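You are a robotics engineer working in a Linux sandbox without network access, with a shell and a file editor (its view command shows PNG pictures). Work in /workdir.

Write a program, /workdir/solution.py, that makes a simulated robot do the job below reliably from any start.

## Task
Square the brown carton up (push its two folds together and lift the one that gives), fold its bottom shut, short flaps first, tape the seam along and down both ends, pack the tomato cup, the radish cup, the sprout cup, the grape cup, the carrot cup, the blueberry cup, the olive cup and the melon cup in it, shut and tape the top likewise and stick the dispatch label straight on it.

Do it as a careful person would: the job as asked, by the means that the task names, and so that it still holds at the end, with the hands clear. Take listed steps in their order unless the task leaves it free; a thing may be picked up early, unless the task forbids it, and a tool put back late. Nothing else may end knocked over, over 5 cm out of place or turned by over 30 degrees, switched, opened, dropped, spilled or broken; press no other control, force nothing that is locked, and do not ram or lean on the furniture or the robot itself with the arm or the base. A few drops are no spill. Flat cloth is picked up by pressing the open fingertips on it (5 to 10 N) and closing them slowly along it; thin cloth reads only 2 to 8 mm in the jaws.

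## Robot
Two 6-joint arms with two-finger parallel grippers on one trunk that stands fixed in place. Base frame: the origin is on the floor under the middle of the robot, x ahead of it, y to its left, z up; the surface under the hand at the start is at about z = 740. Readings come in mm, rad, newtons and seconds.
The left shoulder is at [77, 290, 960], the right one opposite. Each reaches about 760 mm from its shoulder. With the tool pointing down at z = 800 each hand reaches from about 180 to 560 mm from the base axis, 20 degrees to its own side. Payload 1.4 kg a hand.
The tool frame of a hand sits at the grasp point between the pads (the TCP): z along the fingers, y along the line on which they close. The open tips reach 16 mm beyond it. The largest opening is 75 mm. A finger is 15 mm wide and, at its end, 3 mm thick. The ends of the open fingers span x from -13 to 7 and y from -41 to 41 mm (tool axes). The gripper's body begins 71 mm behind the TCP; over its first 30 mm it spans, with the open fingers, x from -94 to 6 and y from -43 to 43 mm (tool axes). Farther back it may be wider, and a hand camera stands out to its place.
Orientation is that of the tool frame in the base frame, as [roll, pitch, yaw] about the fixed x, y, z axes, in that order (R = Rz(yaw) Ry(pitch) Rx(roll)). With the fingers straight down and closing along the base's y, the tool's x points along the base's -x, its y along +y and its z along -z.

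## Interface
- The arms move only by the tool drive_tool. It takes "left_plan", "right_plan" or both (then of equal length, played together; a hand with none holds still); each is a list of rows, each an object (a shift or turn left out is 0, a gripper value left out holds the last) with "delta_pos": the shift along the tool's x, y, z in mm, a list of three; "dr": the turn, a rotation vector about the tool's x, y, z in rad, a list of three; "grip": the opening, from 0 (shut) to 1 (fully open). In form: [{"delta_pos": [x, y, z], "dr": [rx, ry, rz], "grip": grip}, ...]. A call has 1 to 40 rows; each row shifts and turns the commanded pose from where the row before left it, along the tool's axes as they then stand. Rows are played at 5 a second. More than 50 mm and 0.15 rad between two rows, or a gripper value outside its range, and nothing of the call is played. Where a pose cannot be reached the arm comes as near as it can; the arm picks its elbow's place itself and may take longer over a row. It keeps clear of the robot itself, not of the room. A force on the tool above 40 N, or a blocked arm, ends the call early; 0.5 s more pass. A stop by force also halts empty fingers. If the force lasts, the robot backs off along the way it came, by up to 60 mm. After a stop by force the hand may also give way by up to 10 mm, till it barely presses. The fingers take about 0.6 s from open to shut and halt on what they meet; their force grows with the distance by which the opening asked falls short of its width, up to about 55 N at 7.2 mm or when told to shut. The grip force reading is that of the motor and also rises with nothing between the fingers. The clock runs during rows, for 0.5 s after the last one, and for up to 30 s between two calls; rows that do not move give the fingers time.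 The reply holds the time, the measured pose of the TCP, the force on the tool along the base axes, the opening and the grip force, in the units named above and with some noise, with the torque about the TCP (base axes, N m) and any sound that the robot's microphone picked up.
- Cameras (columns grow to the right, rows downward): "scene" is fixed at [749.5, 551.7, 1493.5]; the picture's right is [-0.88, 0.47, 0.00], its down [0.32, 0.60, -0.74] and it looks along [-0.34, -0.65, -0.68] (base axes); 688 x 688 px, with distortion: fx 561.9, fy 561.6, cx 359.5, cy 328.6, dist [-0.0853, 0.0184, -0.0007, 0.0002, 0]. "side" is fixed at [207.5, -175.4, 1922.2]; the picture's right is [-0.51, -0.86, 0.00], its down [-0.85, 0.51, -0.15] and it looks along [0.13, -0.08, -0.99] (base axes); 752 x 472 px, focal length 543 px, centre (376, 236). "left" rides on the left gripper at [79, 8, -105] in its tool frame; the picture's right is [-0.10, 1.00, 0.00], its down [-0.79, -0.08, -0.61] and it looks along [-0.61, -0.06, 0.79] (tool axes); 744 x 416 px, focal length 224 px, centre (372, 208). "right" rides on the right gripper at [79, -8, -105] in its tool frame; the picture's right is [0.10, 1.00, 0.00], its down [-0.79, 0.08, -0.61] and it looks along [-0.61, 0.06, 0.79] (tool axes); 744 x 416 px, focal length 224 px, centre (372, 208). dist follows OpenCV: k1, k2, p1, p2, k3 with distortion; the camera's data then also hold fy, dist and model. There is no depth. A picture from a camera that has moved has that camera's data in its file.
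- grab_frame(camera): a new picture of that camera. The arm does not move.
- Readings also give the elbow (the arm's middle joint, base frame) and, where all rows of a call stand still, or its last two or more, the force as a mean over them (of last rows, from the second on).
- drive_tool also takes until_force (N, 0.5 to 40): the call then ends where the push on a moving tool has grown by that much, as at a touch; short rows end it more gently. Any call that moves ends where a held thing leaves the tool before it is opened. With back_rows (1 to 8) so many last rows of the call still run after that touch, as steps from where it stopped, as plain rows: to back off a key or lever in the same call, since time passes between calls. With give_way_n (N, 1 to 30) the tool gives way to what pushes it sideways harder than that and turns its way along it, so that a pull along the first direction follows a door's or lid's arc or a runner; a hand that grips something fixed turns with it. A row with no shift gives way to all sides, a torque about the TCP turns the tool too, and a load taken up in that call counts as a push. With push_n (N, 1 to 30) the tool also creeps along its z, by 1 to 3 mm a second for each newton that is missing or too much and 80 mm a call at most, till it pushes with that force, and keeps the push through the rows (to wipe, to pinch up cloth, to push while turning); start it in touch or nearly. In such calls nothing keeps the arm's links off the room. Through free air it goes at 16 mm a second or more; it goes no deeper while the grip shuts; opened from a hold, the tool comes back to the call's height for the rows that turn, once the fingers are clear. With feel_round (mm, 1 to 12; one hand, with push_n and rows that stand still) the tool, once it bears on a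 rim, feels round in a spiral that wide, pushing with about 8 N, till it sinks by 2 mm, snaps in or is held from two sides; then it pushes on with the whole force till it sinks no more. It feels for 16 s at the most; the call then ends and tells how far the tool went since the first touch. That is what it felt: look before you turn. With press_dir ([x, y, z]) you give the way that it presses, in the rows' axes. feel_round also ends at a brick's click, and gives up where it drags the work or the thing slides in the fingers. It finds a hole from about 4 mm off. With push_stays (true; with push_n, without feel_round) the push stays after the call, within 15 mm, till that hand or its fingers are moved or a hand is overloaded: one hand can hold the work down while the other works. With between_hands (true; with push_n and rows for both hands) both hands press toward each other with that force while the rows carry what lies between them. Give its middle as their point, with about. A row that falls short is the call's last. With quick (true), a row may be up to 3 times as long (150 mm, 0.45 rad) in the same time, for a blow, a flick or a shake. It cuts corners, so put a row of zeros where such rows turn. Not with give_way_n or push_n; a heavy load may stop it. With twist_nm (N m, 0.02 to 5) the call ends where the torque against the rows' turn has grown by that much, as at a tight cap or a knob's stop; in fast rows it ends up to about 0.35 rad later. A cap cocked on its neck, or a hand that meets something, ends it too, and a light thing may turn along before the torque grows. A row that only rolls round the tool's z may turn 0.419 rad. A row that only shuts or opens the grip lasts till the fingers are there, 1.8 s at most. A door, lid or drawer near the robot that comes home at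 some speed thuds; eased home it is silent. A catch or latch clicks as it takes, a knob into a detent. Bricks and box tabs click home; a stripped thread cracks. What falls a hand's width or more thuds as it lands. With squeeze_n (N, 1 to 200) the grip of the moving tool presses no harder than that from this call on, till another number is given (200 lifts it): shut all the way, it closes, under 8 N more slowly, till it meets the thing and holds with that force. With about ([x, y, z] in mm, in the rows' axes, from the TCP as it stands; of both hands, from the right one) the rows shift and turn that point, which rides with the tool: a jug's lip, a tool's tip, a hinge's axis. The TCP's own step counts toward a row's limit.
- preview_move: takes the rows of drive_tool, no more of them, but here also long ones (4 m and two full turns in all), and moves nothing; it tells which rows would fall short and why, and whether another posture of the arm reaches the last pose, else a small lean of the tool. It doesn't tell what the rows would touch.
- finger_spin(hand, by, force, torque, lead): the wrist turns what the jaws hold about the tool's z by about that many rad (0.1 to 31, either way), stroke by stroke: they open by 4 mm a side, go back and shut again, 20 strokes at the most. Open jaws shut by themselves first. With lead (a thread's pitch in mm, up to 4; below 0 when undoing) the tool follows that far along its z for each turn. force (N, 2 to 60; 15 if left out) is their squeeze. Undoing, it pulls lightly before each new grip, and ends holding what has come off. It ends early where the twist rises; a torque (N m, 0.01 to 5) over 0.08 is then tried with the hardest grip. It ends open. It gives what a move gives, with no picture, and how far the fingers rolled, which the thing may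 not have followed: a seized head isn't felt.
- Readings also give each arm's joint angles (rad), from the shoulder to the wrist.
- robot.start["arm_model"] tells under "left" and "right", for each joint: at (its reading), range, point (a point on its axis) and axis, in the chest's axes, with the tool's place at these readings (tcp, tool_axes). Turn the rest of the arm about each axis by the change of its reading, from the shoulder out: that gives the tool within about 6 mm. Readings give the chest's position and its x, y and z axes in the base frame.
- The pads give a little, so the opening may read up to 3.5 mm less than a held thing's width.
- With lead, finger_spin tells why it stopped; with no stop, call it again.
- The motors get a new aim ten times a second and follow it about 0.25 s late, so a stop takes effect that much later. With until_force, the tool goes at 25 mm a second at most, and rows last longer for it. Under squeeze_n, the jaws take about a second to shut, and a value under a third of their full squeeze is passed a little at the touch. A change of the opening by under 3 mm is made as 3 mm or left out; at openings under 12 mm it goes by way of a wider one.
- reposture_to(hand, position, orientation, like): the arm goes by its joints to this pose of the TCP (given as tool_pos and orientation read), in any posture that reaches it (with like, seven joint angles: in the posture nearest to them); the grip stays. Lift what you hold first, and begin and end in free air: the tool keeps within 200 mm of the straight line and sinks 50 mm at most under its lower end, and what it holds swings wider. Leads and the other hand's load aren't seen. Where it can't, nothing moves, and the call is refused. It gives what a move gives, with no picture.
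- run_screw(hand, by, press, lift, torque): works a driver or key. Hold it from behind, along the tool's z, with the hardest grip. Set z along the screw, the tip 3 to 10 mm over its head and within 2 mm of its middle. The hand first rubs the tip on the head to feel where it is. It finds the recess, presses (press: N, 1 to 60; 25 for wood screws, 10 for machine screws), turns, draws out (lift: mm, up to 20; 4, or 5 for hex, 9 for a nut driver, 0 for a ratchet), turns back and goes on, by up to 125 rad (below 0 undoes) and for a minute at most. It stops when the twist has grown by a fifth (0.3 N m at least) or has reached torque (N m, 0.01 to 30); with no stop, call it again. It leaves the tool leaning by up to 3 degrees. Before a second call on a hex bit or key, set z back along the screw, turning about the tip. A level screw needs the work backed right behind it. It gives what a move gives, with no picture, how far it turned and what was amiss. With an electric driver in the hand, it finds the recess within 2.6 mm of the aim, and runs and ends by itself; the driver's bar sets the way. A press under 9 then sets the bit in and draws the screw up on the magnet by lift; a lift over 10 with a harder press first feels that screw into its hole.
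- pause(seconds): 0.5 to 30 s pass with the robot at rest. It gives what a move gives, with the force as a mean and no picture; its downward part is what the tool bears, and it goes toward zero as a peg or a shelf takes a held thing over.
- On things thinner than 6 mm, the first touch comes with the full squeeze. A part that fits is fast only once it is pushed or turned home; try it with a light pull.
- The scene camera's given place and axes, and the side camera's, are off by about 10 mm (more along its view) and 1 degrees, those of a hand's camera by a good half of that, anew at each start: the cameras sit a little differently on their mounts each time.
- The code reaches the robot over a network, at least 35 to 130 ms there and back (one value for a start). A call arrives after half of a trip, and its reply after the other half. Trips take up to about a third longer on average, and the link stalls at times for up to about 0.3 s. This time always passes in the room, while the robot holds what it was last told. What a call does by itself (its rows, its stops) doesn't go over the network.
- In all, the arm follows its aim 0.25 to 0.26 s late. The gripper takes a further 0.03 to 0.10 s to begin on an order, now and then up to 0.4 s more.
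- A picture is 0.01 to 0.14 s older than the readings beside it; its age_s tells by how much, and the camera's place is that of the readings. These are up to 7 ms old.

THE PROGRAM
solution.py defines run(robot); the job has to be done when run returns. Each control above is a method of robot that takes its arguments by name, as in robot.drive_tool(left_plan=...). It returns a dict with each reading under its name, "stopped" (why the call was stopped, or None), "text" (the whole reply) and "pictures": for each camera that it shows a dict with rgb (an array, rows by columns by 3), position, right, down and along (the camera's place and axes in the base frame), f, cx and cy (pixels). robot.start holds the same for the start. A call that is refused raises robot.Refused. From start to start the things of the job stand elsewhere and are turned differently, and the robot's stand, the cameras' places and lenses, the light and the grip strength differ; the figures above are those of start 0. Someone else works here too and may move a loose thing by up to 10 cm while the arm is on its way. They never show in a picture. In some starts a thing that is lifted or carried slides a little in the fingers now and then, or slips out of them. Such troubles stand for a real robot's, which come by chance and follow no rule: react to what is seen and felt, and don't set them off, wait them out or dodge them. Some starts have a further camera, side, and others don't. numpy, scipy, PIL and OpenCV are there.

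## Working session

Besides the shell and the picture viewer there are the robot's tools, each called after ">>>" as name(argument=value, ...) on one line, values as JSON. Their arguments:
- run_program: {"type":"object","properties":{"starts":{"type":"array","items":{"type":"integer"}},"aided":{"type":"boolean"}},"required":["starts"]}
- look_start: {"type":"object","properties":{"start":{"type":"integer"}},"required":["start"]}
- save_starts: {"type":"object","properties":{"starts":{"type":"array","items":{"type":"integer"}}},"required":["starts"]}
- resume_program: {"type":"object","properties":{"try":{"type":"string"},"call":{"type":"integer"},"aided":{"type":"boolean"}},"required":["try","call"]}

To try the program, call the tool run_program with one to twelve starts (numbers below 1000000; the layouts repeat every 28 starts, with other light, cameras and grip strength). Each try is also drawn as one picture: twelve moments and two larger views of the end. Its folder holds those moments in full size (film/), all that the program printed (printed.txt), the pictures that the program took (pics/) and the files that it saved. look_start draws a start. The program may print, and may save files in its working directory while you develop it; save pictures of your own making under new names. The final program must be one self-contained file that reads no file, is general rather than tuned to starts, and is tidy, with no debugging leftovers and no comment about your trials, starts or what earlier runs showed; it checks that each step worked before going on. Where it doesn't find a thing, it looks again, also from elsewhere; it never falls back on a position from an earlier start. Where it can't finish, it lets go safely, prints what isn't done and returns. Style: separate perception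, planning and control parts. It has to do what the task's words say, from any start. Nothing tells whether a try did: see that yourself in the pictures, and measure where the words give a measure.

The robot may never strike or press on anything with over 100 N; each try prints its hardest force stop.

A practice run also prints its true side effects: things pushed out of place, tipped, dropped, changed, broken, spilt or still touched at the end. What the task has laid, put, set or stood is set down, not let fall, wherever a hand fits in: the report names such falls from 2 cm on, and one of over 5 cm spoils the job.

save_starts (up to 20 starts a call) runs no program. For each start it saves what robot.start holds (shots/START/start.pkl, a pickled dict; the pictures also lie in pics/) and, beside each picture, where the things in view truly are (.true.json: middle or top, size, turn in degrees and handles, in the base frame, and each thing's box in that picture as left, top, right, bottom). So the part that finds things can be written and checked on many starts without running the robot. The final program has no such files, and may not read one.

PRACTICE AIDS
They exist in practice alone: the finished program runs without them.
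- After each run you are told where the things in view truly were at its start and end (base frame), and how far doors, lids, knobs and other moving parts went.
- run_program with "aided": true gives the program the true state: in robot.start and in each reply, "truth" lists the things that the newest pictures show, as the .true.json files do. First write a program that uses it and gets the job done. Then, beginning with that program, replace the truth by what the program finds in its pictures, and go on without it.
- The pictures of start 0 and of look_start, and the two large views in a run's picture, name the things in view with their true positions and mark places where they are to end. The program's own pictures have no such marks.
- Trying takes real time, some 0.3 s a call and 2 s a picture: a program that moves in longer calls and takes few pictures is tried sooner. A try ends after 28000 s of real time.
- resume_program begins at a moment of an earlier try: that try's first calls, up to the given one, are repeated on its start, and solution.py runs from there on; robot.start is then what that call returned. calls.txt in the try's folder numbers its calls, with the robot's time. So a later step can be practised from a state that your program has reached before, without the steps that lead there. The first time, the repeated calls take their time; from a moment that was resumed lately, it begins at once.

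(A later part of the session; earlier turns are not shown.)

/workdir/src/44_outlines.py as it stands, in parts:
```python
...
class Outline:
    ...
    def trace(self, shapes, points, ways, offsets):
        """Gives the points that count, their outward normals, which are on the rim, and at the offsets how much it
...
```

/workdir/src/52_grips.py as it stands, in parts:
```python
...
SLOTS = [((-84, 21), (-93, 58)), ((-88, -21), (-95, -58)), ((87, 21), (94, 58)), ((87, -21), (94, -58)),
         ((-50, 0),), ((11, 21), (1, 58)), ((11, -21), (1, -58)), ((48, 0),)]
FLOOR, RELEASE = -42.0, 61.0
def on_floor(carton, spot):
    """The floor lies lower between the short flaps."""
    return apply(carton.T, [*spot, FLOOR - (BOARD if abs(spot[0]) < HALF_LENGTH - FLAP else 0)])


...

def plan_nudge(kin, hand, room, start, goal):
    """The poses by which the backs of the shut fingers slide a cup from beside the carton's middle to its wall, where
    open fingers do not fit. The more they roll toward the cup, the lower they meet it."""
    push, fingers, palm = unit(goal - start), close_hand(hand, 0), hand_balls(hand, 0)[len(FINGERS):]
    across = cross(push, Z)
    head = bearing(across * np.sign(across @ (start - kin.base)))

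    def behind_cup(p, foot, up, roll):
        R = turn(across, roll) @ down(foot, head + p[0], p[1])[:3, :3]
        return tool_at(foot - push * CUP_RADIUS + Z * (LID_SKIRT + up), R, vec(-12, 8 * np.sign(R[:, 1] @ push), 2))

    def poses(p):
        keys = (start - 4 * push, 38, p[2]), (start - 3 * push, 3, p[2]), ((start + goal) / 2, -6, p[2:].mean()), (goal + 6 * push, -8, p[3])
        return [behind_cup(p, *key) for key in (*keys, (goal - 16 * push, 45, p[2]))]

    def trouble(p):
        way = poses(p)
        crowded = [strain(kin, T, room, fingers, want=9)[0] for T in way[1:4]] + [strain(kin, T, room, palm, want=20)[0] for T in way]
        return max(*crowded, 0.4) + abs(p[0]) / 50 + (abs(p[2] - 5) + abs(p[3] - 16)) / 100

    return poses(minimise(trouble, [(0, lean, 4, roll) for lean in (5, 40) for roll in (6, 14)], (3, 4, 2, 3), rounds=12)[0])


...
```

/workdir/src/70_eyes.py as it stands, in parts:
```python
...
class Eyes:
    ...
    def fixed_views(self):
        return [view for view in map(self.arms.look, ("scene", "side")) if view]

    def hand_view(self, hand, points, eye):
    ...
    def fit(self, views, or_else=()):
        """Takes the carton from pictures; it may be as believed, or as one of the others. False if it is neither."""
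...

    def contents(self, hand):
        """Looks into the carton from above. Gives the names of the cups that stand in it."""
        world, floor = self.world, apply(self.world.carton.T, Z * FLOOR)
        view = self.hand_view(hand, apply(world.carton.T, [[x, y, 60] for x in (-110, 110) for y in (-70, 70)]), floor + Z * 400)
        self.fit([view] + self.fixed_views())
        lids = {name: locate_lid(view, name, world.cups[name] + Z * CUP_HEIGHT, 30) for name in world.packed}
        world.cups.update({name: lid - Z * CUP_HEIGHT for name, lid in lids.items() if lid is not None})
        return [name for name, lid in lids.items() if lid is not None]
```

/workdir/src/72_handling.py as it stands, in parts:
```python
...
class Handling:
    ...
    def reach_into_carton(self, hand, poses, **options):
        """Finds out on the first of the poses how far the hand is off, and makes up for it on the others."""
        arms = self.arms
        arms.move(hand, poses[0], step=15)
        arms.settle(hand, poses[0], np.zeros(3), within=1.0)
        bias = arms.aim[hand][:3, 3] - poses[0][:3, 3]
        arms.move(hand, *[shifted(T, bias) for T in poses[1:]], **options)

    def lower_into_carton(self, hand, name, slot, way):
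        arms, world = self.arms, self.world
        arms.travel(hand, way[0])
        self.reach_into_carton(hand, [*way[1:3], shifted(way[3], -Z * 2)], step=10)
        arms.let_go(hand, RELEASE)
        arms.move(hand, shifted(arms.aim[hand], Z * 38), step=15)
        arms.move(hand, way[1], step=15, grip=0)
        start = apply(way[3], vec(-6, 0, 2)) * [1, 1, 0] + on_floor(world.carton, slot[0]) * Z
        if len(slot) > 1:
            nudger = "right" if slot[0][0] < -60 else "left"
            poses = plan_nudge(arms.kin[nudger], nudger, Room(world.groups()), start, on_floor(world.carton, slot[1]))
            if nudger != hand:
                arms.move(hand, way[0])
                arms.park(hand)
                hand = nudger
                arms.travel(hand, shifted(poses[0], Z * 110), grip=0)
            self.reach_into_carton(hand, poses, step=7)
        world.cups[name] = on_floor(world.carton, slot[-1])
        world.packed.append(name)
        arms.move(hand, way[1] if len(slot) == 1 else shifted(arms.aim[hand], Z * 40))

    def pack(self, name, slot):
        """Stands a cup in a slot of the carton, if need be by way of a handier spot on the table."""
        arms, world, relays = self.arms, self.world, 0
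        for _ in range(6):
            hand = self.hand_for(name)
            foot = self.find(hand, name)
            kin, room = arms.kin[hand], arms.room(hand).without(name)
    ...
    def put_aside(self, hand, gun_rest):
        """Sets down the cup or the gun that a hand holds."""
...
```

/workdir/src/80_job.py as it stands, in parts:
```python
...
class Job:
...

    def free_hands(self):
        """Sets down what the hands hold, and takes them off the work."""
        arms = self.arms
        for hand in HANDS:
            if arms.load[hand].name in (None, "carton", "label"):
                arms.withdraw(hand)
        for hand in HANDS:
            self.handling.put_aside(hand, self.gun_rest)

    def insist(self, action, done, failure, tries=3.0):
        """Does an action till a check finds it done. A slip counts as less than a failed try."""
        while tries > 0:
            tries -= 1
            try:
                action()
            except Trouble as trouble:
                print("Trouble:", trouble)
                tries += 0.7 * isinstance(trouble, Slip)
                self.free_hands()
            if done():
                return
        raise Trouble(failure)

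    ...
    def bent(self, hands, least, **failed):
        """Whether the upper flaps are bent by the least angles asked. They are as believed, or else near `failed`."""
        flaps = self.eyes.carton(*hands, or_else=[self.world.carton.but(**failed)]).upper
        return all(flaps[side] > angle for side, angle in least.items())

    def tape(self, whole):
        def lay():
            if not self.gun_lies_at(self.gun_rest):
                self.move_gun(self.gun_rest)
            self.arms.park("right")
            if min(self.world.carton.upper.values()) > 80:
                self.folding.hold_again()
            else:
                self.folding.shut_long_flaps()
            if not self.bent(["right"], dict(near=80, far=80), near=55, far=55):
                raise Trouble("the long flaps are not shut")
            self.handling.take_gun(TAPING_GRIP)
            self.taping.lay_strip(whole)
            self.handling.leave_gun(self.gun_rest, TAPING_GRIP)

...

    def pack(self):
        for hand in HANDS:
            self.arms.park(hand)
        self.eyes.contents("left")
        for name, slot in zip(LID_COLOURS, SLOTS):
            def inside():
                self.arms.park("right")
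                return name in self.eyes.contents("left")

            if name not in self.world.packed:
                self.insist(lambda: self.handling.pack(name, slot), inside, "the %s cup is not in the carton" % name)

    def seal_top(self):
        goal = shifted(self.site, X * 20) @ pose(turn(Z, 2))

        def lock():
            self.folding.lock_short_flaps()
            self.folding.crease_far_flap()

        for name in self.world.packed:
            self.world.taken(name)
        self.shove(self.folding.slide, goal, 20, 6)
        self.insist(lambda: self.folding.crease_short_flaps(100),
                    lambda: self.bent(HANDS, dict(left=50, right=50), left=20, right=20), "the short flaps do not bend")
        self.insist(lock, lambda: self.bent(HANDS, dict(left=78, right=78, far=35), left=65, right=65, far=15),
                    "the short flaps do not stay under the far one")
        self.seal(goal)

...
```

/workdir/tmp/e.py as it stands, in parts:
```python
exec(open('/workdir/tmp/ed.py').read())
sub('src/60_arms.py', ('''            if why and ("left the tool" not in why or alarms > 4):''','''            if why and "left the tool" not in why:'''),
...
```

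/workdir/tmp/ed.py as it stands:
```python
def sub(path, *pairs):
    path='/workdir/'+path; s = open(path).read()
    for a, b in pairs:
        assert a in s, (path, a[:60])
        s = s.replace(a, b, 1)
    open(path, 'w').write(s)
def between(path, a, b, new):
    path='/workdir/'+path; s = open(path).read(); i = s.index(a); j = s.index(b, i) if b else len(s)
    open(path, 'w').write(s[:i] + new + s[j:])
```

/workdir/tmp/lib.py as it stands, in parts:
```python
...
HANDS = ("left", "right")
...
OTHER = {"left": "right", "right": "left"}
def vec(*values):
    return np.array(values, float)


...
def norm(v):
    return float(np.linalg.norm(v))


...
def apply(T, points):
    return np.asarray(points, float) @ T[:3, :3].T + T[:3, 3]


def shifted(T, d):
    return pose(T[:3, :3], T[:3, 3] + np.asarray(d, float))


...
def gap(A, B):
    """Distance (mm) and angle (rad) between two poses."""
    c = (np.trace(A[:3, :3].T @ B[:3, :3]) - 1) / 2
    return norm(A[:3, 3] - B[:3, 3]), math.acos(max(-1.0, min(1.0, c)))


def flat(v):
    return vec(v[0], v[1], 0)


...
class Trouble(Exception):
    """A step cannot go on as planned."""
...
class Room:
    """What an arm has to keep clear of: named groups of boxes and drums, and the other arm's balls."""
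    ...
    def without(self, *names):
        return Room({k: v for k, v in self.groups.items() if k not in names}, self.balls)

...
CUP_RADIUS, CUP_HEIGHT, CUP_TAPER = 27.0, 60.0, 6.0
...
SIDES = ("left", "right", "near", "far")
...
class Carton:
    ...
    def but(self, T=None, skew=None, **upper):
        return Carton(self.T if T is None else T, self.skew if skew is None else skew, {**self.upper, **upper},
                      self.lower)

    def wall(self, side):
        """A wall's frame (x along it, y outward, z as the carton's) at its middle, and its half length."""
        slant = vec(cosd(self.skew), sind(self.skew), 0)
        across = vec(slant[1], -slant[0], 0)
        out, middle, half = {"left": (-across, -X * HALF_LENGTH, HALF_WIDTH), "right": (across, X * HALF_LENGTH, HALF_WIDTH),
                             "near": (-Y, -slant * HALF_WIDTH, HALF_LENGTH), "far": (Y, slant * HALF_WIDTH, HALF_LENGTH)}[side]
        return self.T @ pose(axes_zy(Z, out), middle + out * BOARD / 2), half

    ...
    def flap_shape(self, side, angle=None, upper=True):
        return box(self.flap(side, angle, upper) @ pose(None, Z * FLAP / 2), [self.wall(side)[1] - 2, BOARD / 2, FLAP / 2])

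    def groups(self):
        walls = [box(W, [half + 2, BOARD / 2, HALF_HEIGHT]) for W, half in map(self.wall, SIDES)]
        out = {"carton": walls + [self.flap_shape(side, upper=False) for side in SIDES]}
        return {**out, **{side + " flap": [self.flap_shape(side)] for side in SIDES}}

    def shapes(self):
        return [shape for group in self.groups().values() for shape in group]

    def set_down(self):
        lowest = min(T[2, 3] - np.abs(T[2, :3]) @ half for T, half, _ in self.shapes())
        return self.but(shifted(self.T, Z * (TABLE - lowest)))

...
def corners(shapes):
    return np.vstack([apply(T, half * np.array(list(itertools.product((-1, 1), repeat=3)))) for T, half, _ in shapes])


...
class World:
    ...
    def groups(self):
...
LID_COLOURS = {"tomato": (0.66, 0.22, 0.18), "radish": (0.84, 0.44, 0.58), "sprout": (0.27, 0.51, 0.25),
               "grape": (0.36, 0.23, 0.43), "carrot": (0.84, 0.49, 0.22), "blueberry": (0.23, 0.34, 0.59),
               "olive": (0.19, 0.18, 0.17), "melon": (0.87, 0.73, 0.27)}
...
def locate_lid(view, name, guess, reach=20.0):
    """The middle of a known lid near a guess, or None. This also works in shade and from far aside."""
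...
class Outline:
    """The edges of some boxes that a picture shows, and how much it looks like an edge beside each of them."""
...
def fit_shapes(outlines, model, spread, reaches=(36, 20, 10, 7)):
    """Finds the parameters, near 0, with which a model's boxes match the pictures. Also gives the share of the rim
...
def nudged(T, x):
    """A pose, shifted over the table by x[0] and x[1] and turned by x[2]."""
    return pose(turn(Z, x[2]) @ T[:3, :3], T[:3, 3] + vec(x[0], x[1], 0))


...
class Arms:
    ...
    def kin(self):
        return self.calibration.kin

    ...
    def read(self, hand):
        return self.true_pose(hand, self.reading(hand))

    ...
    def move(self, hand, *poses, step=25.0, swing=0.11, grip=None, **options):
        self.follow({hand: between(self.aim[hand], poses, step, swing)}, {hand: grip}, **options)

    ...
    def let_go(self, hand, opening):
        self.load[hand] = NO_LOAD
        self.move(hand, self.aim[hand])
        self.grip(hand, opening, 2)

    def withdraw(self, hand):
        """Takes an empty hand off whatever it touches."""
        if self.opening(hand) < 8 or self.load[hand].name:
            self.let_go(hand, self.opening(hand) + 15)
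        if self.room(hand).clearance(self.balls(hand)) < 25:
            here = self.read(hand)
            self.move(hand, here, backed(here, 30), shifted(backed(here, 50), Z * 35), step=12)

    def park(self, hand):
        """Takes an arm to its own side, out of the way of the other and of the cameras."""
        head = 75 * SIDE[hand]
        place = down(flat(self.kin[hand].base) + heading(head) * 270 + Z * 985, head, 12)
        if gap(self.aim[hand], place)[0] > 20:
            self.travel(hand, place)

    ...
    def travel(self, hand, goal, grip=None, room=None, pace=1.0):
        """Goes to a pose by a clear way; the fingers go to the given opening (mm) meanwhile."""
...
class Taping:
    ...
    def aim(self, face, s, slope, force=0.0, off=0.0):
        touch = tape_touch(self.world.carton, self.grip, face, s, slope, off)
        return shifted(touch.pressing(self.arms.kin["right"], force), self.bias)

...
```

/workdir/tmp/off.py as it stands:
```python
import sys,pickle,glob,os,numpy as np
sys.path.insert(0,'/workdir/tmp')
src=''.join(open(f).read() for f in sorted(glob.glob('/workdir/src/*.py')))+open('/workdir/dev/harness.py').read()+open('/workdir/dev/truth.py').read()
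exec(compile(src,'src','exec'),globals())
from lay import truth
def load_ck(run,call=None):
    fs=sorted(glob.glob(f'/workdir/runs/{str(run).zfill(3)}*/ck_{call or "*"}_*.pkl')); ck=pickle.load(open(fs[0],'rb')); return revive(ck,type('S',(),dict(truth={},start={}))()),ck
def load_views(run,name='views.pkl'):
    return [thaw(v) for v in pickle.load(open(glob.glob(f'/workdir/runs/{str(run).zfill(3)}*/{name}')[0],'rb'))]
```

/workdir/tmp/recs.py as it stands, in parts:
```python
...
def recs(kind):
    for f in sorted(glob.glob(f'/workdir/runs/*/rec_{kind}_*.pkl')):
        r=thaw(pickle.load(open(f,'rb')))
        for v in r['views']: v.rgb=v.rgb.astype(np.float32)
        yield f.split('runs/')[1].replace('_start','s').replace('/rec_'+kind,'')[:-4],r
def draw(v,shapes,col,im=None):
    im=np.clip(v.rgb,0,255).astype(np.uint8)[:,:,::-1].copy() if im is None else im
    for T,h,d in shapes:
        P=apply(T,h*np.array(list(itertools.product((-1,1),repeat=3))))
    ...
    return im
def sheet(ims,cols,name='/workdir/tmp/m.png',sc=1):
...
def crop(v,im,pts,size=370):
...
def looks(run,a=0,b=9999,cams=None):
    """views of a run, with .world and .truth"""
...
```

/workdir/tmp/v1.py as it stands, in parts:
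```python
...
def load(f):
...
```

```bash
cd /workdir && for s in 292 296; do awk '/===== seal_top/{k=1} k' runs/115_start$s/trace.txt | grep -m1 -B22 -A6 "withdraw" | grep -v "find_lids\| look " | sed 's/  */ /g;s/\[ /[/g;s/pitch.*skew//' | cut -c1-130; echo; done
```

```text
760 1554.5 press_long_fla:2774 L[452 -24 888] e[15 -10 38] a8 F[-1 1 10] o33.1 
761 1555.9 press_long_fla:2774 L[452 -23 863] e[17 -12 40] a9 F[-1 0 11] o33.1 
763 1566.5 shut_long_flap:2781 L[431 -25 995] e[4 -1 1] a0 F[-2 1 -3] o33.8 
764 1567.9 press_long_fla:2771 L[551 -21 975] e[5 0 6] a0 F[-7 4 -1] o33.8 
765 1569.5 press_long_fla:2774 L[542 -17 937] e[3 1 4] a0 F[0 -1 3] o33.8 
766 1571.1 press_long_fla:2774 L[519 -14 913] e[5 0 1] a0 F[4 -3 -2] o33.8 
767 1572.5 press_long_fla:2774 L[496 -11 901] e[4 0 0] a0 F[-2 2 -3] o33.8 
768 1573.7 press_long_fla:2774 L[480 -13 898] e[4 0 2] a0 F[4 -3 0] o33.8 
769 1574.9 press_long_fla:2774 L[473 -14 895] e[11 0 14] a3 F[2 2 6] o33.6 
770 1576.5 press_long_fla:2774 L[461 -16 880] e[17 -5 26] a6 F[2 1 8] o33.4 
771 1578.3 press_long_fla:2774 L[454 -16 864] e[22 -10 41] a9 F[3 4 9] o33.1 
772 1579.7 press_long_fla:2774 L[452 -15 856] e[26 -14 59] a13 F[-6 5 19] o32.6 
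773 1580.7 hold_long_flap:2761 L[455 -18 854] e[29 -16 68] a16 F[-8 8 24] o32.4 
774 1583.9 hand_view:2170 R[341 -289 1040] e[-3 -4 0] a0 F[2 -4 1] o43.0 
 fit_carton 0.92 at [426. -85. 793.] yaw -87  90 up [87, 89, 37, 89] low [93, 95, 89, 88]
 true at [428. -84. 790.] yaw -87  89 up [90, 90, 90, 90] low [90, 90, 90, 90]
778 1588.3 withdraw:2096 L[419 6 911] e[3 -2 5] a1 F[3 -2 -3] o33.8 
 ?? hand_view:2170 left [397. 100. 1024.] j3 0.30 robot/b44 83 arm 357: no clear way for the left arm
 ?? hand_view:2170 left [398. 82. 1034.] j3 0.37 robot/b44 83 arm 340: no clear way for the left arm
780 1597.7 hand_view:2170 R[293 -333 987] e[-1 -5 3] a1 F[1 1 1] o43.0 

759 1597.4 press_long_fla:2774 L[451 -21 881] e[11 -9 32] a7 F[0 1 8] o33.2 
760 1598.8 press_long_fla:2774 L[452 -20 857] e[13 -11 35] a8 F[-2 0 8] o33.2 
762 1609.2 shut_long_flap:2781 L[430 -23 990] e[0 0 -1] a0 F[1 0 -4] o33.8 
763 1610.7 press_long_fla:2771 L[546 -15 970] e[-2 1 4] a1 F[-6 4 0] o33.8 
764 1612.3 press_long_fla:2774 L[540 -13 933] e[-1 0 2] a0 F[0 0 3] o33.8 
765 1613.9 press_long_fla:2774 L[517 -10 909] e[1 -1 -1] a0 F[5 -3 -2] o33.8 
766 1615.3 press_long_fla:2774 L[495 -8 897] e[0 0 -2] a0 F[4 -4 -2] o33.8 
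767 1616.6 press_long_fla:2774 L[480 -10 895] e[1 0 0] a0 F[5 -3 0] o33.8 
768 1617.8 press_long_fla:2774 L[473 -12 892] e[8 0 13] a3 F[3 3 6] o33.6 
769 1619.2 press_long_fla:2774 L[460 -13 877] e[12 -4 24] a6 F[4 1 6] o33.4 
770 1620.7 press_long_fla:2774 L[453 -14 861] e[17 -10 38] a9 F[4 2 10] o33.1 
771 1622.1 press_long_fla:2774 L[451 -14 852] e[21 -14 54] a13 F[-5 7 22] o32.5 
772 1623.1 hold_long_flap:2761 L[452 -16 849] e[22 -16 60] a15 F[-8 11 27] o31.9 
773 1626.3 hand_view:2170 R[343 -298 1018] e[-4 1 -3] a0 F[-2 2 0] o45.2 
 fit_carton 0.94 at [427. -83. 790.] yaw -85  90 up [86, 88, 44, 87] low [94, 93, 90, 91]
 true at [428. -84. 790.] yaw -85  89 up [90, 90, 90, 89] low [90, 90, 90, 90]
777 1630.6 withdraw:2096 L[413 5 906] e[1 -3 5] a1 F[3 -3 -4] o33.8 
778 1633.1 hand_view:2170 L[306 72 1038] e[1 -3 1] a0 F[1 -2 -1] o33.8 
780 1636.5 hand_view:2170 R[385 -230 1012] e[-2 1 -1] a1 F[-5 0 -3] o45.2 
```

```bash
cd /workdir && cat src/44_outlines.py && cat tmp/recs.py
```

```text
# ------------------------------------------------------------- the materials

def cardboard(view):
    red = view.hues()[..., 0]
    return ramp(red, 0.015, 0.085) * ramp(red, 0.62, 0.5)


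def wood(view):
    red, blue = np.moveaxis(view.hues(), -1, 0)
    return ramp(red, -0.07, -0.03) * ramp(blue, 0.13, 0.07)


def red_plastic(view):
    red, blue = np.moveaxis(view.hues(), -1, 0)
    return ramp(red, 0.08, 0.4) * ramp(blue, -0.05, 0.1)


def brown_tape(view):
    red, blue = np.moveaxis(view.hues(), -1, 0)
    return ramp(red, 0.2, 0.28) * ramp(blue, -0.15, -0.25)


def white_paper(view):
    return ramp(view.rgb.min(2), 70, 130) * ramp(view.hues()[..., 1], 0.08, 0.2)


def dark_plastic(view):
    return ramp(view.rgb.max(2), 100, 65) * ramp(view.hues()[..., 1], 0.08, 0.2)


# ------------------------------------------------- fitting boxes to the pictures

def first_hits(eye, points, shapes):
    """For the rays from an eye through points: how far off the first box is, and the normal of that face."""
    axes, halves = np.array([T[:3, :3] for T, _, _ in shapes]), np.array([half for _, half, _ in shapes])[:, None]
    start = np.einsum("sj,sjk->sk", eye - np.array([T[:3, 3] for T, _, _ in shapes]), axes)[:, None]
    way = (points - eye) / np.linalg.norm(points - eye, axis=1, keepdims=True) @ axes + 1e-9
    near, far = (-np.sign(way) * halves - start) / way, (np.sign(way) * halves - start) / way
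    depths = np.where((near.max(2) < far.min(2)) & (near.max(2) > 0), near.max(2), 1e4)
    first = depths.argmin(0)
    return depths.min(0), axes[first, :, near[first, np.arange(len(points))].argmax(1)]


def edge_points(shapes):
    """Points along the longer edges of boxes, and the ways that the edges run there."""
    points, ways = [], []
    for T, half, _ in shapes:
        for axis in np.flatnonzero(half > 8):
            steps = np.linspace(-1, 1, 2 * max(2, int(half[axis] / 7)) + 1)[1::2]
            local = np.array([np.insert(corner, axis, 0) for corner in itertools.product((-1.0, 1.0), repeat=2)])
            points.append(apply(T, (local[:, None] + steps[:, None] * np.eye(3)[axis]).reshape(-1, 3) * half))
            ways.append(np.tile(T[:3, axis], (len(points[-1]), 1)))
    return np.vstack(points), np.vstack(ways)


class Outline:
    """The edges of some boxes that a picture shows, and how much it looks like an edge beside each of them."""

    def __init__(self, view, material):
        self.view = view
        self.images = np.dstack([material(view), np.log(view.rgb.sum(2) + 20)]).astype(np.float32)

    def trace(self, shapes, points, ways, offsets):
        """Gives the points that count, their outward normals, which are on the rim, and at the offsets how much it
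        looks like such an edge, and like any edge."""
        view = self.view
        rays = points - view.eye
        distances, across = np.linalg.norm(rays, axis=1), np.cross(ways, rays)
        slants = np.linalg.norm(across, axis=1)
        keep = np.flatnonzero(view.shows(points, 4) & (slants > 0.3 * distances))
        keep = keep[first_hits(view.eye, points[keep], [(T, half - 0.4, r) for T, half, r in shapes])[0] > distances[keep] - 2]
        points, ways, across = points[keep], ways[keep], across[keep] / slants[keep, None]
        depths, normals = zip(*[first_hits(view.eye, points + across * off, shapes) for off in (-5, -0.8, 0.8, 5)])
        hit = np.array(depths) < 1e4
        ahead, behind = hit[1] & ~hit[2] & ~hit[3], hit[2] & ~hit[1] & ~hit[0]
        inner = hit[0] & hit[3] & ((np.abs((normals[0] * normals[3]).sum(1)) < 0.9) | (np.abs(depths[0] - depths[3]) > 40))
        across[behind] *= -1
        rim, counts = ahead | behind, ahead | behind | inner
        if not counts.any():
            return keep[counts], across[counts], rim[counts], np.zeros((0, len(offsets), 2))
        lines = points[counts, None] + across[counts, None] * offsets[:, None]
        pixels = [view.project(lines + ways[counts, None] * off) for off in (-4, -2, 0, 2, 4)]
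        profiles = np.mean([view.at(p, self.images) for p in pixels], axis=0)
        blur = max(1.5, 1.2 * np.median(distances[keep]) / view.focal[0])
        slopes = gaussian_filter1d(profiles, 0.6 * blur / (offsets[1] - offsets[0]), axis=1, order=1) * 2.5 * blur / (offsets[1] - offsets[0])
        stuff, light = np.clip(-slopes[..., 0], 0, 1), ramp(np.abs(slopes[..., 1]), 0.06, 0.6)
        looks = np.where(rim[counts, None], stuff * (0.7 + 0.3 * light) + 0.08 * light, 0.4 * light)
        return keep[counts], across[counts], rim[counts], np.dstack([looks, np.maximum(looks, 0.4 * light)]) * view.inside(pixels[2])[..., None]


def fit_shapes(outlines, model, spread, reaches=(36, 20, 10, 7)):
    """Finds the parameters, near 0, with which a model's boxes match the pictures. Also gives the share of the rim
    that was found, and by how much the edges found outweigh those missed. Each picture may be a little off as a whole."""
    size = len(spread)
    spread = np.concatenate([spread] + [[outline.view.doubt] * 2 for outline in outlines])
    x = np.zeros(len(spread))
    for reach in reaches:
        shapes, offsets, before = model(x[:size]), np.linspace(-reach - 5, reach + 5, 61), x
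        points, ways = edge_points(shapes)
        moves = np.array([edge_points(model(x[:size] + 0.1 * e))[0] - points for e in np.eye(size)]) / 0.1
        J, rims, looks = [], [], []
        for k, outline in enumerate(outlines):
            keep, normals, rim, look = outline.trace(shapes, points, ways, offsets)
            rows = np.zeros((len(keep), len(x)))
            rows[:, :size] = np.einsum("pnk,nk->np", moves[:, keep], normals)
            rows[:, size + 2 * k:size + 2 * k + 2] = normals @ outline.view.T[:3, :2]
            J, rims, looks = J + [rows], rims + [rim], looks + [look]
        J, rims, looks = np.vstack(J), np.concatenate(rims), np.vstack(looks)
        base = J[:, :size] @ before[:size]
        for scale in np.geomspace(reach / 2, max(1.5, reach / 5), 8):
            near = np.exp(-0.5 * ((offsets - (J @ x - base)[:, None]) / scale) ** 2) * looks[..., 0] ** 2
            best = near.max(1)
            targets = base + near @ offsets / (near.sum(1) + 1e-9)
            weights = best / (best + 0.1) / max(4.0, scale) ** 2
            x = np.linalg.solve(J.T * weights @ J + np.diag(spread ** -2.0), J.T @ (weights * targets))
    found, edgy = (looks * (np.abs(offsets - (J @ x - base)[:, None]) < 3)[..., None]).max(1, initial=0).T
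    edgy = ramp(edgy, 0.03, 0.25)
    return x[:size], float(((found > 0.25) & rims).sum() / (rims.sum() + 5)), float(np.where(rims, 3 * edgy - 3, edgy - 0.4).sum())


def nudged(T, x):
    """A pose, shifted over the table by x[0] and x[1] and turned by x[2]."""
    return pose(turn(Z, x[2]) @ T[:3, :3], T[:3, 3] + vec(x[0], x[1], 0))


def fit_carton(views, *beliefs):
    """The carton as the pictures show it, near the belief that fits best, and the share of its rim that was found.
    The first belief has the benefit of the doubt."""
    outlines, fits = [Outline(view, cardboard) for view in views], []
    for belief in beliefs:
        def carton(x, belief=belief):
            return belief.but(nudged(belief.T, x), belief.skew + x[3]).set_down().but(
                **{side: belief.upper[side] + change for side, change in zip(SIDES, x[4:])})

        flaps = [12.0 if 10 < belief.upper[side] < 85 else 3.0 for side in SIDES]
        x, share, evidence = fit_shapes(outlines, lambda x: carton(x).shapes(), vec(25, 25, 6, 10 if belief.skew > 5 else 0.3, *flaps))
        fits.append((evidence - 12 * len(fits[:1]), carton(x), share))
    return max(fits, key=lambda fit: fit[0])[1:]
exec(open('/workdir/tmp/off.py').read())
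def recs(kind):
    for f in sorted(glob.glob(f'/workdir/runs/*/rec_{kind}_*.pkl')):
        r=thaw(pickle.load(open(f,'rb')))
        for v in r['views']: v.rgb=v.rgb.astype(np.float32)
        yield f.split('runs/')[1].replace('_start','s').replace('/rec_'+kind,'')[:-4],r
def draw(v,shapes,col,im=None):
    im=np.clip(v.rgb,0,255).astype(np.uint8)[:,:,::-1].copy() if im is None else im
    for T,h,d in shapes:
        P=apply(T,h*np.array(list(itertools.product((-1,1),repeat=3))))
        for a in range(8):
            for b in (a^1,a^2,a^4):
                if a<b: cv2.polylines(im,[(v.project(np.linspace(P[a],P[b],6))*16-8).astype(np.int32)],False,col,1,cv2.LINE_AA,4)
    return im
def sheet(ims,cols,name='/workdir/tmp/m.png',sc=1):
    ims=[cv2.resize(i,None,fx=sc,fy=sc,interpolation=cv2.INTER_AREA if sc<1 else cv2.INTER_CUBIC) for i in ims]
    H=max(i.shape[0] for i in ims);W=max(i.shape[1] for i in ims); out=np.zeros(((len(ims)+cols-1)//cols*H,cols*W,3),np.uint8)
    for k,i in enumerate(ims): out[k//cols*H:k//cols*H+i.shape[0],k%cols*W:k%cols*W+i.shape[1]]=i
    cv2.imwrite(name,out)
def crop(v,im,pts,size=370):
    p=v.project(pts); lo,hi=p.min(0)-25,p.max(0)+25; c=(lo+hi)/2; s=max(hi-lo)
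    M=np.array([[size/s,0,size/2-c[0]*size/s],[0,size/s,size/2-c[1]*size/s]])
    return cv2.warpAffine(im,M,(size,size),flags=cv2.INTER_CUBIC)
from PIL import Image
def looks(run,a=0,b=9999,cams=None):
    """views of a run, with .world and .truth"""
    R=glob.glob(f'/workdir/runs/{str(run).zfill(3)}*')[0]; rs=[]; out=[]
    with open(R+'/looks.pkl','rb') as f:
        while True:
            try: rs.append(pickle.load(f))
            except EOFError: break
    pics=sorted(glob.glob(R+'/pics/*.png'),key=lambda p:int(os.path.basename(p).split('_')[0]))[-len(rs):]
    for r,p in zip(rs,pics):
        if not a<=r['view']['call']<=b or (cams and r['view']['camera'] not in cams): continue
        r=thaw(r); v=object.__new__(View); v.__dict__.update(r['view']); v.world=r['world']; assert v.camera in p,(p,v.camera)
        v.rgb=np.asarray(Image.open(p).convert('RGB'),np.float32); v.rgb*=200/max(float(np.percentile(v.rgb[::4,::4],98)),5.0); out.append(v)
    return out
View.tint=TABLE_HUES; View.doubt=2.0; View.robot=np.zeros((0,4))
```

```bash
cd /workdir && cat > tmp/t3.py <<'EOF'
exec(open('/workdir/tmp/recs.py').read())
ims=[]
for run,a in (('115_start292',775),('115_start296',774)):
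    vs=looks(run,a,a+2); c=vs[0].world.carton
    print([v.camera for v in vs])
    for b in (c,c.but(near=55,far=55)):
        outlines=[Outline(v,cardboard) for v in vs]
        def carton(x,belief=b): return belief.but(nudged(belief.T,x),belief.skew+x[3]).set_down().but(**{s:belief.upper[s]+d for s,d in zip(SIDES,x[4:])})
        flaps=[12.0 if 10<b.upper[s]<85 else 3.0 for s in SIDES]
        x,share,ev=fit_shapes(outlines,lambda x:carton(x).shapes(),vec(25,25,6,10,*flaps)); print(x.round(),round(share,2),round(ev))
    for v in vs: ims.append(crop(v,draw(v,[carton(x).flap_shape('near')],(0,0,255)),corners(c.shapes()),300))
sheet(ims,3)
EOF
python3 tmp/t3.py
```

```text
['right', 'scene', 'side']
[ 8. -5.  0. -0.  0.  0. -0. -0.] 0.93 2
[  8.  -5.   0.   0.  -0.   0. -18.  34.] 0.92 26
['right', 'scene', 'side']
[ 5. -4.  0.  0.  0.  0. -0. -1.] 0.93 63
[  5.  -5.   0.   0.  -1.  -0. -11.  32.] 0.94 76
```

View /workdir/tmp/m.png

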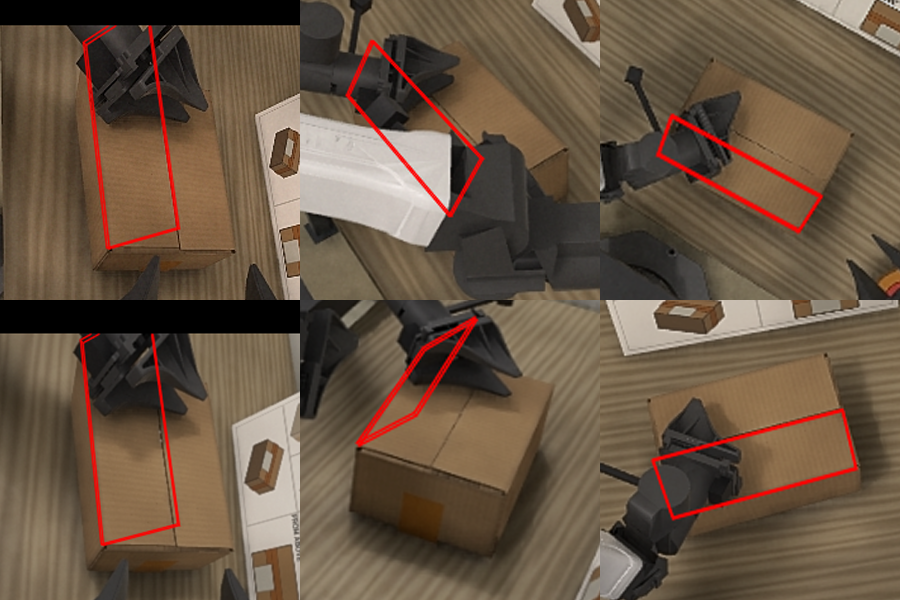

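```bash
cd /workdir && cat > tmp/e1.py <<'EOF'
exec(open('/workdir/tmp/ed.py').read())
sub('src/44_outlines.py', ("evidence - 12 * len", "evidence - 25 * len"))
sub('src/52_grips.py', ("((-50, 0),)", "((-54, 0),)"), ("((48, 0),)", "((54, 0),)"))
sub('src/80_job.py', ('''self.bent(["right"], dict(near=80, far=80), near=55, far=55)''', '''self.bent(["right"], dict(near=80, far=80), far=55)'''))
between('src/80_job.py', '    def pack(self):', '    def seal_top', '''    def pack(self):
        world = self.world

        def in_place(name, spot):
            self.arms.park("right")
            return norm(flat(self.eyes.packed_cup(name) - on_floor(world.carton, spot))) < 18

        for hand in HANDS:
            self.arms.park(hand)
        self.eyes.inside(0)
        for name, slot in zip(LID_COLOURS, SLOTS):
            self.insist(lambda: self.handling.pack(name, slot), lambda: name in world.packed, "the %s cup is not packed" % name)
            if not in_place(name, slot[-1]) and len(slot) > 1:
                self.insist(lambda: self.handling.nudge(name, slot[-1]), lambda: in_place(name, slot[-1]),
                            "the %s cup leaves no room for the others" % name)

''')
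between('src/80_job.py', '    def free_hands(self):', '    def insist', '''    def free_hands(self):
        """Sets down what the hands hold, and takes them off the work."""
        arms = self.arms
        for hand in 2 * HANDS:
            if arms.load[hand].name in (None, "carton", "label"):
                with contextlib.suppress(Trouble):
                    arms.withdraw(hand)
        for hand in 3 * HANDS:
            with contextlib.suppress(Trouble):
                self.handling.put_aside(hand, self.gun_rest)
        if any(load.name for load in arms.load.values()):
            raise Trouble("there is no place to set down what the hands hold")

''')
between('src/70_eyes.py', '    def contents(self, hand):', None, '''    def inside(self, aside):
        """The left hand looks into the carton from above."""
        world, T = self.world, self.world.carton.T
        rim = apply(T, [[x, y, 60] for x in (-110, 110) for y in (-70, 70)])
        view = self.hand_view("left", rim, apply(T, [aside, 0, FLOOR + 400]))
        self.fit([view] + self.fixed_views())
        return view

    def packed_cup(self, name):
        """Where a cup stands in the carton. The places of the others are noted too."""
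        world = self.world
        for aside, reach in ((0, 30), (-60, 55), (60, 80)):
            view = self.inside(aside)
            lids = {cup: locate_lid(view, cup, world.cups[cup] + Z * CUP_HEIGHT, reach if cup == name else 30) for cup in world.packed}
            world.cups.update({cup: lid - Z * CUP_HEIGHT for cup, lid in lids.items() if lid is not None})
            if lids[name] is not None:
                return world.cups[name]
        raise Trouble("the %s cup does not stand in the carton" % name)
''')
between('src/72_handling.py', '    def lower_into_carton', '    def pack(self', '''    def lower_into_carton(self, hand, name, slot, way):
        arms, world = self.arms, self.world
        arms.travel(hand, way[0])
        self.reach_into_carton(hand, [*way[1:3], shifted(way[3], -Z * 2)], step=10)
        arms.let_go(hand, RELEASE)
        world.cups[name] = flat(apply(way[3], vec(-6, 0, 2))) + on_floor(world.carton, slot[0]) * Z
        world.packed.append(name)
        arms.move(hand, shifted(arms.aim[hand], Z * 38), step=15)
        arms.move(hand, way[1], step=15, grip=0)
        if len(slot) > 1:
            if nudging_hand(slot[1]) != hand:
                arms.move(hand, way[0])
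            self.nudge(name, slot[1])

    def nudge(self, name, spot):
        """Slides a cup that stands in the carton to a spot by the wall."""
        arms, world, hand = self.arms, self.world, nudging_hand(spot)
        goal = on_floor(world.carton, spot)
        poses = plan_nudge(arms.kin[hand], hand, Room(world.groups()).without(name), world.cups[name], goal)
        if gap(arms.aim[hand], poses[0])[0] > 110:
            arms.park(OTHER[hand])
            arms.travel(hand, shifted(poses[0], Z * 110), grip=0)
        self.reach_into_carton(hand, poses, step=7)
        world.cups[name] = goal
        arms.move(hand, shifted(arms.aim[hand], Z * 40))

''')
sub('src/52_grips.py', ('def plan_nudge(', '''def nudging_hand(spot):
    """Only the right hand gets into the corners at the left end."""
    return "right" if spot[0] < -60 else "left"


def plan_nudge('''))
EOF
python3 tmp/e1.py && grep -n "contents" src/*.py dev/truth.py; grep -n "^HANDS" src/*.py; ./mk.sh dev/x8.py && cat > tmp/t4.py <<'EOF'
import re,glob,numpy as np
for f in sorted(glob.glob('runs/115*/trace.txt')):
    L=[l for l in open(f) if re.match(r' *\d+ +[\d.]+ \w+.*[LR]\[',l)]; out=[]
    for a,b in zip(L,L[1:]):
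        if 'lower_into_car' in a and 'reach_into' in b:
            pa,pb=[np.array(re.search(r'[LR]\[([^\]]*)\]',l).group(1).split(),float) for l in (a,b)]; out.append(int(np.linalg.norm(pa-pb)))
    print(out)
EOF
python3 tmp/t4.py | tr '\n' ' '; ./dry.sh start 18 8
```

```text
src/40_views.py:189:    next to which the cup's contents show through its hazy wall."""
src/10_geometry.py:21:HANDS = ("left", "right")
[111, 110, 113, 53, 111, 50, 112, 55, 110, 110, 51, 111, 58, 112] [] [] [] [109, 109, 113, 55, 113, 51, 112, 54, 109, 111, 52, 108, 56, 112] [111, 110, 107, 55, 113, 52, 111, 55, 110, 110, 57, 112, 56, 111] [112, 110, 111, 52, 112, 51, 111, 53, 110, 109, 54, 109, 57, 111] [109, 109, 110, 52, 114, 50, 110, 54, 110, 110, 54, 111, 58, 111] [110, 109, 113, 51, 111, 50, 112, 53, 111, 112, 54, 110, 57, 110] [110, 109, 111, 53, 108, 51, 112, 53, 110, 110, 51, 109, 56, 110] [survey 2] [ready_gun 32] [square_up 108] [stand_up 122] [seal_bottom 295] [turn_over 322] [pack 508] [seal_top 722] [gun_back 737] [label 762] t=1344
DRY OK
```

>>> run_program(starts=[298,299,300,301,302,303,304,305,306,307,308,309], aided=true)

```text
start 298: the program ran to its end; ended at 1775 s after 873 calls; force stops 0; side effects: none; picture: runs/118_start298/film.png
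truly, at the start (base frame, mm): brown carton middle [462.0, 56.0, 742.0], turned -74.0 degrees; tomato cup middle [362.0, 299.0, 770.0], turned -41.0 degrees; brown carton inside top [422.0, 45.0, 828.0], turned -74.0 degrees; radish cup middle [415.0, -525.0, 770.0], turned -127.0 degrees; sprout cup middle [702.0, 201.0, 770.0], turned 4.0 degrees; grape cup middle [732.0, 293.0, 770.0], turned -109.0 degrees; carrot cup middle [450.0, 278.0, 770.0], turned 97.0 degrees; blueberry cup middle [346.0, 421.0, 770.0], turned 170.0 degrees; olive cup middle [524.0, 346.0, 770.0], turned -179.0 degrees; melon cup middle [573.0, 510.0, 770.0], turned -83.0 degrees; dispatch label middle [615.0, -490.0, 815.0], turned -100.0 degrees; brown carton front bottom flap middle [375.0, 32.0, 742.0], turned to 0.0 degrees (shut 90.0, open 0.0); brown carton left bottom flap middle [367.0, 71.0, 749.0], turned to 0.0 degrees (shut 90.0, open 0.0); brown carton back bottom flap middle [421.0, -132.0, 752.0], turned to 0.0 degrees (shut 90.0, open 0.0); brown carton left wall middle [452.0, 95.0, 749.0], turned to 2.0 degrees (shut 90.0, open 0.0); brown carton right bottom flap middle [435.0, -169.0, 745.0], turned to -0.0 degrees (shut 90.0, open 0.0)
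truly, at the end (base frame, mm): brown carton middle [523.0, -131.0, 790.0], turned -89.0 degrees; dispatch label middle [485.0, -135.0, 840.0], turned 1.0 degrees
truly, parts that move: brown carton front bottom flap turns from 90 (shut) to 0 (open) degrees: 0 at the start, -5.9 to 90.5 on the way, 90 at the end; brown carton left bottom flap turns from 90 (shut) to 0 (open) degrees: 0 at the start, 0 to 152.5 on the way, 89.7 at the end; brown carton back bottom flap turns from 90 (shut) to 0 (open) degrees: 0 at the start, -9.9 to 90.3 on the way, 90 at the end; brown carton left wall turns from 90 (shut) to 0 (open) degrees: 2 at the start, 2 to 120.6 on the way, 90.9 at the end; brown carton right bottom flap turns from 90 (shut) to 0 (open) degrees: -0 at the start, -0 to 156.6 on the way, 89.7 at the end; brown carton left top flap turns from 90 (shut) to 0 (open) degrees: 0 at the start, -1 to 107.3 on the way, 89.8 at the end; brown carton front top flap turns from 90 (shut) to 0 (open) degrees: 0 at the start, 0 to 90.3 on the way, 90.1 at the end; brown carton back wall turns from 90 (shut) to 0 (open) degrees: 178 at the start, 45 to 178 on the way, 89.1 at the end
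[survey 59] [ready_gun 93] [square_up 178] [stand_up 192] [seal_bottom 364] [turn_over 391] [pack 612] [seal_top 827] [gun_back 843] [label 873]

start 299: the program ran to its end; ended at 710 s after 384 calls; force stops 0; side effects: none; picture: runs/118_start299/film.png
truly, at the start (base frame, mm): brown carton middle [485.0, -85.0, 742.0], turned -90.0 degrees; tomato cup middle [602.0, 113.0, 770.0], turned -149.0 degrees; brown carton inside top [443.0, -85.0, 828.0], turned -90.0 degrees; radish cup middle [377.0, -674.0, 770.0], turned -130.0 degrees; sprout cup middle [460.0, 218.0, 770.0], turned 165.0 degrees; grape cup middle [488.0, 302.0, 770.0], turned -94.0 degrees; carrot cup middle [642.0, 240.0, 770.0], turned 48.0 degrees; blueberry cup middle [493.0, 108.0, 770.0], turned 110.0 degrees; olive cup middle [704.0, -5.0, 770.0], turned -159.0 degrees; melon cup middle [549.0, 203.0, 770.0], turned -158.0 degrees; dispatch label middle [560.0, -625.0, 815.0], turned -90.0 degrees; brown carton back bottom flap middle [394.0, -255.0, 752.0], turned to 0.0 degrees (shut 90.0, open 0.0); brown carton front bottom flap middle [394.0, -85.0, 742.0], turned to 0.0 degrees (shut 90.0, open 0.0); brown carton back wall middle [485.0, -255.0, 752.0], turned to 178.0 degrees (shut 90.0, open 0.0); brown carton left bottom flap middle [398.0, -45.0, 749.0], turned to 0.0 degrees (shut 90.0, open 0.0); brown carton left wall middle [485.0, -45.0, 749.0], turned to 2.0 degrees (shut 90.0, open 0.0)
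truly, at the end (base frame, mm): brown carton middle [322.0, -86.0, 874.0], turned -89.0 degrees; tomato cup middle [422.0, 376.0, 770.0], turned -118.0 degrees; radish cup middle [377.0, -674.0, 770.0], turned -130.0 degrees; sprout cup middle [623.0, 376.0, 770.0], turned 156.0 degrees; grape cup middle [488.0, 302.0, 770.0], turned -94.0 degrees; carrot cup middle [642.0, 240.0, 770.0], turned 48.0 degrees; blueberry cup middle [375.0, 276.0, 770.0], turned 130.0 degrees; olive cup middle [704.0, -5.0, 770.0], turned -159.0 degrees; melon cup middle [574.0, 301.0, 770.0], turned -147.0 degrees; dispatch label middle [560.0, -625.0, 815.0], turned -90.0 degrees; brown carton left bottom flap middle [409.0, 3.0, 915.0], turned to 94.7 degrees (shut 90.0, open 0.0); brown carton front bottom flap middle [357.0, -85.0, 948.0], turned to 53.4 degrees (shut 90.0, open 0.0); brown carton left wall middle [406.0, 46.0, 874.0], turned to 92.1 degrees (shut 90.0, open 0.0); brown carton right bottom flap middle [409.0, -165.0, 916.0], turned to 93.1 degrees (shut 90.0, open 0.0); brown carton back bottom flap middle [461.0, -76.0, 948.0], turned to 52.5 degrees (shut 90.0, open 0.0); brown carton right wall middle [412.0, -208.0, 874.0], turned to 92.1 degrees (shut 90.0, open 0.0)
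truly, parts that move: brown carton back bottom flap turns from 90 (shut) to 0 (open) degrees: 0 at the start, -8.7 to 90.4 on the way, 52.5 at the end; brown carton front bottom flap turns from 90 (shut) to 0 (open) degrees: 0 at the start, -5.1 to 90.5 on the way, 53.4 at the end; brown carton back wall turns from 90 (shut) to 0 (open) degrees: 178 at the start, 45 to 178 on the way, 87.9 at the end; brown carton left bottom flap turns from 90 (shut) to 0 (open) degrees: 0 at the start, 0 to 156 on the way, 94.7 at the end; brown carton left wall turns from 90 (shut) to 0 (open) degrees: 2 at the start, 2 to 118 on the way, 92.1 at the end; brown carton left top flap turns from 90 (shut) to 0 (open) degrees: 0 at the start, 0 to 3.3 on the way, 1.2 at the end; brown carton front top flap turns from 90 (shut) to 0 (open) degrees: 0 at the start, 0 to 0 on the way, 0 at the end; brown carton back top flap turns from 90 (shut) to 0 (open) degrees: 0 at the start, 0 to 0 on the way, 0 at the end
[survey 58] [ready_gun 136] [square_up 220] [stand_up 234] Trouble: the tape gun has slipped out of the right hand
Trouble: the tape gun is not to be seen
Trouble: the tape gun is not to be seen
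Trouble: the tape gun is not to be seen
Trouble: the tape gun is not to be seen
Trouble: the tape gun is not to be seen
Trouble: the tape gun is not to be seen
FAILED in seal_bottom call 384 the tape is not along the seam and down the end

start 300: the program ran to its end; ended at 2000 s after 979 calls; force stops 0; side effects: none; picture: runs/118_start300/film.png
truly, at the start (base frame, mm): brown carton middle [364.0, 47.0, 742.0], turned -71.0 degrees; tomato cup middle [302.0, 237.0, 770.0], turned 98.0 degrees; brown carton inside top [325.0, 34.0, 828.0], turned -71.0 degrees; radish cup middle [332.0, -509.0, 770.0], turned 20.0 degrees; sprout cup middle [446.0, 266.0, 770.0], turned 139.0 degrees; grape cup middle [337.0, 349.0, 770.0], turned 22.0 degrees; carrot cup middle [577.0, 193.0, 770.0], turned -90.0 degrees; blueberry cup middle [625.0, 396.0, 770.0], turned -69.0 degrees; olive cup middle [337.0, 487.0, 770.0], turned -91.0 degrees; melon cup middle [745.0, 262.0, 770.0], turned -105.0 degrees; dispatch label middle [452.0, -494.0, 815.0], turned -115.0 degrees; brown carton back bottom flap middle [333.0, -143.0, 752.0], turned to 0.0 degrees (shut 90.0, open 0.0); brown carton front bottom flap middle [278.0, 18.0, 742.0], turned to 0.0 degrees (shut 90.0, open 0.0); brown carton left bottom flap middle [269.0, 57.0, 749.0], turned to 0.0 degrees (shut 90.0, open 0.0); brown carton back wall middle [419.0, -114.0, 752.0], turned to 178.0 degrees (shut 90.0, open 0.0); brown carton left wall middle [351.0, 85.0, 749.0], turned to 2.0 degrees (shut 90.0, open 0.0)
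truly, at the end (base frame, mm): brown carton middle [523.0, -74.0, 790.0], turned -82.0 degrees; dispatch label middle [476.0, -74.0, 840.0], turned 7.0 degrees; label feeder middle [475.0, -505.0, 777.0], turned -115.0 degrees; key fob middle [255.0, -895.0, 748.0], turned -78.0 degrees; red tape gun middle [404.0, -343.0, 769.0], turned 10.0 degrees
truly, parts that move: brown carton back bottom flap turns from 90 (shut) to 0 (open) degrees: 0 at the start, -6.5 to 90.5 on the way, 90 at the end; brown carton front bottom flap turns from 90 (shut) to 0 (open) degrees: 0 at the start, -2.3 to 90.6 on the way, 90 at the end; brown carton left bottom flap turns from 90 (shut) to 0 (open) degrees: 0 at the start, 0 to 158.3 on the way, 89.7 at the end; brown carton back wall turns from 90 (shut) to 0 (open) degrees: 178 at the start, 45 to 178 on the way, 89.2 at the end; brown carton left wall turns from 90 (shut) to 0 (open) degrees: 2 at the start, 2 to 116.1 on the way, 90.8 at the end; brown carton left top flap turns from 90 (shut) to 0 (open) degrees: 0 at the start, -1 to 107.3 on the way, 89.8 at the end; brown carton front top flap turns from 90 (shut) to 0 (open) degrees: 0 at the start, 0 to 90.3 on the way, 90.1 at the end; brown carton back top flap turns from 90 (shut) to 0 (open) degrees: 0 at the start, -1.9 to 90.3 on the way, 89.9 at the end
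[survey 58] [ready_gun 106] [square_up 187] [stand_up 202] 259 523.1 lift_gun:2567     stopped in row 6 (right hand): the held thing left the tool;
Trouble: the tape gun has slipped out of the right hand
[seal_bottom 386] [turn_over 413] 542 1151.8 lift_cup:2426    stopped in row 5 (left hand): the held thing left the tool; 
Trouble: the carrot has slipped out of the left hand
655 1326.8 lift_cup:2426    stopped in row 4 (left hand): the held thing left the tool; 
Trouble: the olive has slipped out of the left hand
[pack 725] [seal_top 937] [gun_back 953] [label 979]

start 301: the program ran to its end; ended at 1837 s after 870 calls; force stops 0; side effects: none; picture: runs/118_start301/film.png
truly, at the start (base frame, mm): tomato cup middle [369.0, 246.0, 770.0], turned -172.0 degrees; brown carton inside top [393.0, 65.0, 828.0], turned -90.0 degrees; radish cup middle [381.0, -570.0, 770.0], turned 136.0 degrees; sprout cup middle [560.0, 420.0, 770.0], turned 32.0 degrees; grape cup middle [393.0, 396.0, 770.0], turned -129.0 degrees; carrot cup middle [303.0, 345.0, 770.0], turned 8.0 degrees; blueberry cup middle [504.0, 262.0, 770.0], turned 127.0 degrees; olive cup middle [667.0, 7.0, 770.0], turned 102.0 degrees; melon cup middle [783.0, 349.0, 770.0], turned 123.0 degrees; dispatch label middle [510.0, -475.0, 815.0], turned -90.0 degrees; brown carton back bottom flap middle [344.0, -105.0, 752.0], turned to 0.0 degrees (shut 90.0, open 0.0); brown carton left bottom flap middle [348.0, 105.0, 749.0], turned to 0.0 degrees (shut 90.0, open 0.0); brown carton right bottom flap middle [348.0, -145.0, 745.0], turned to -0.0 degrees (shut 90.0, open 0.0); brown carton left wall middle [435.0, 105.0, 749.0], turned to 2.0 degrees (shut 90.0, open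 0.0); brown carton front bottom flap middle [344.0, 65.0, 742.0], turned to 0.0 degrees (shut 90.0, open 0.0); brown carton back wall middle [435.0, -105.0, 752.0], turned to 178.0 degrees (shut 90.0, open 0.0)
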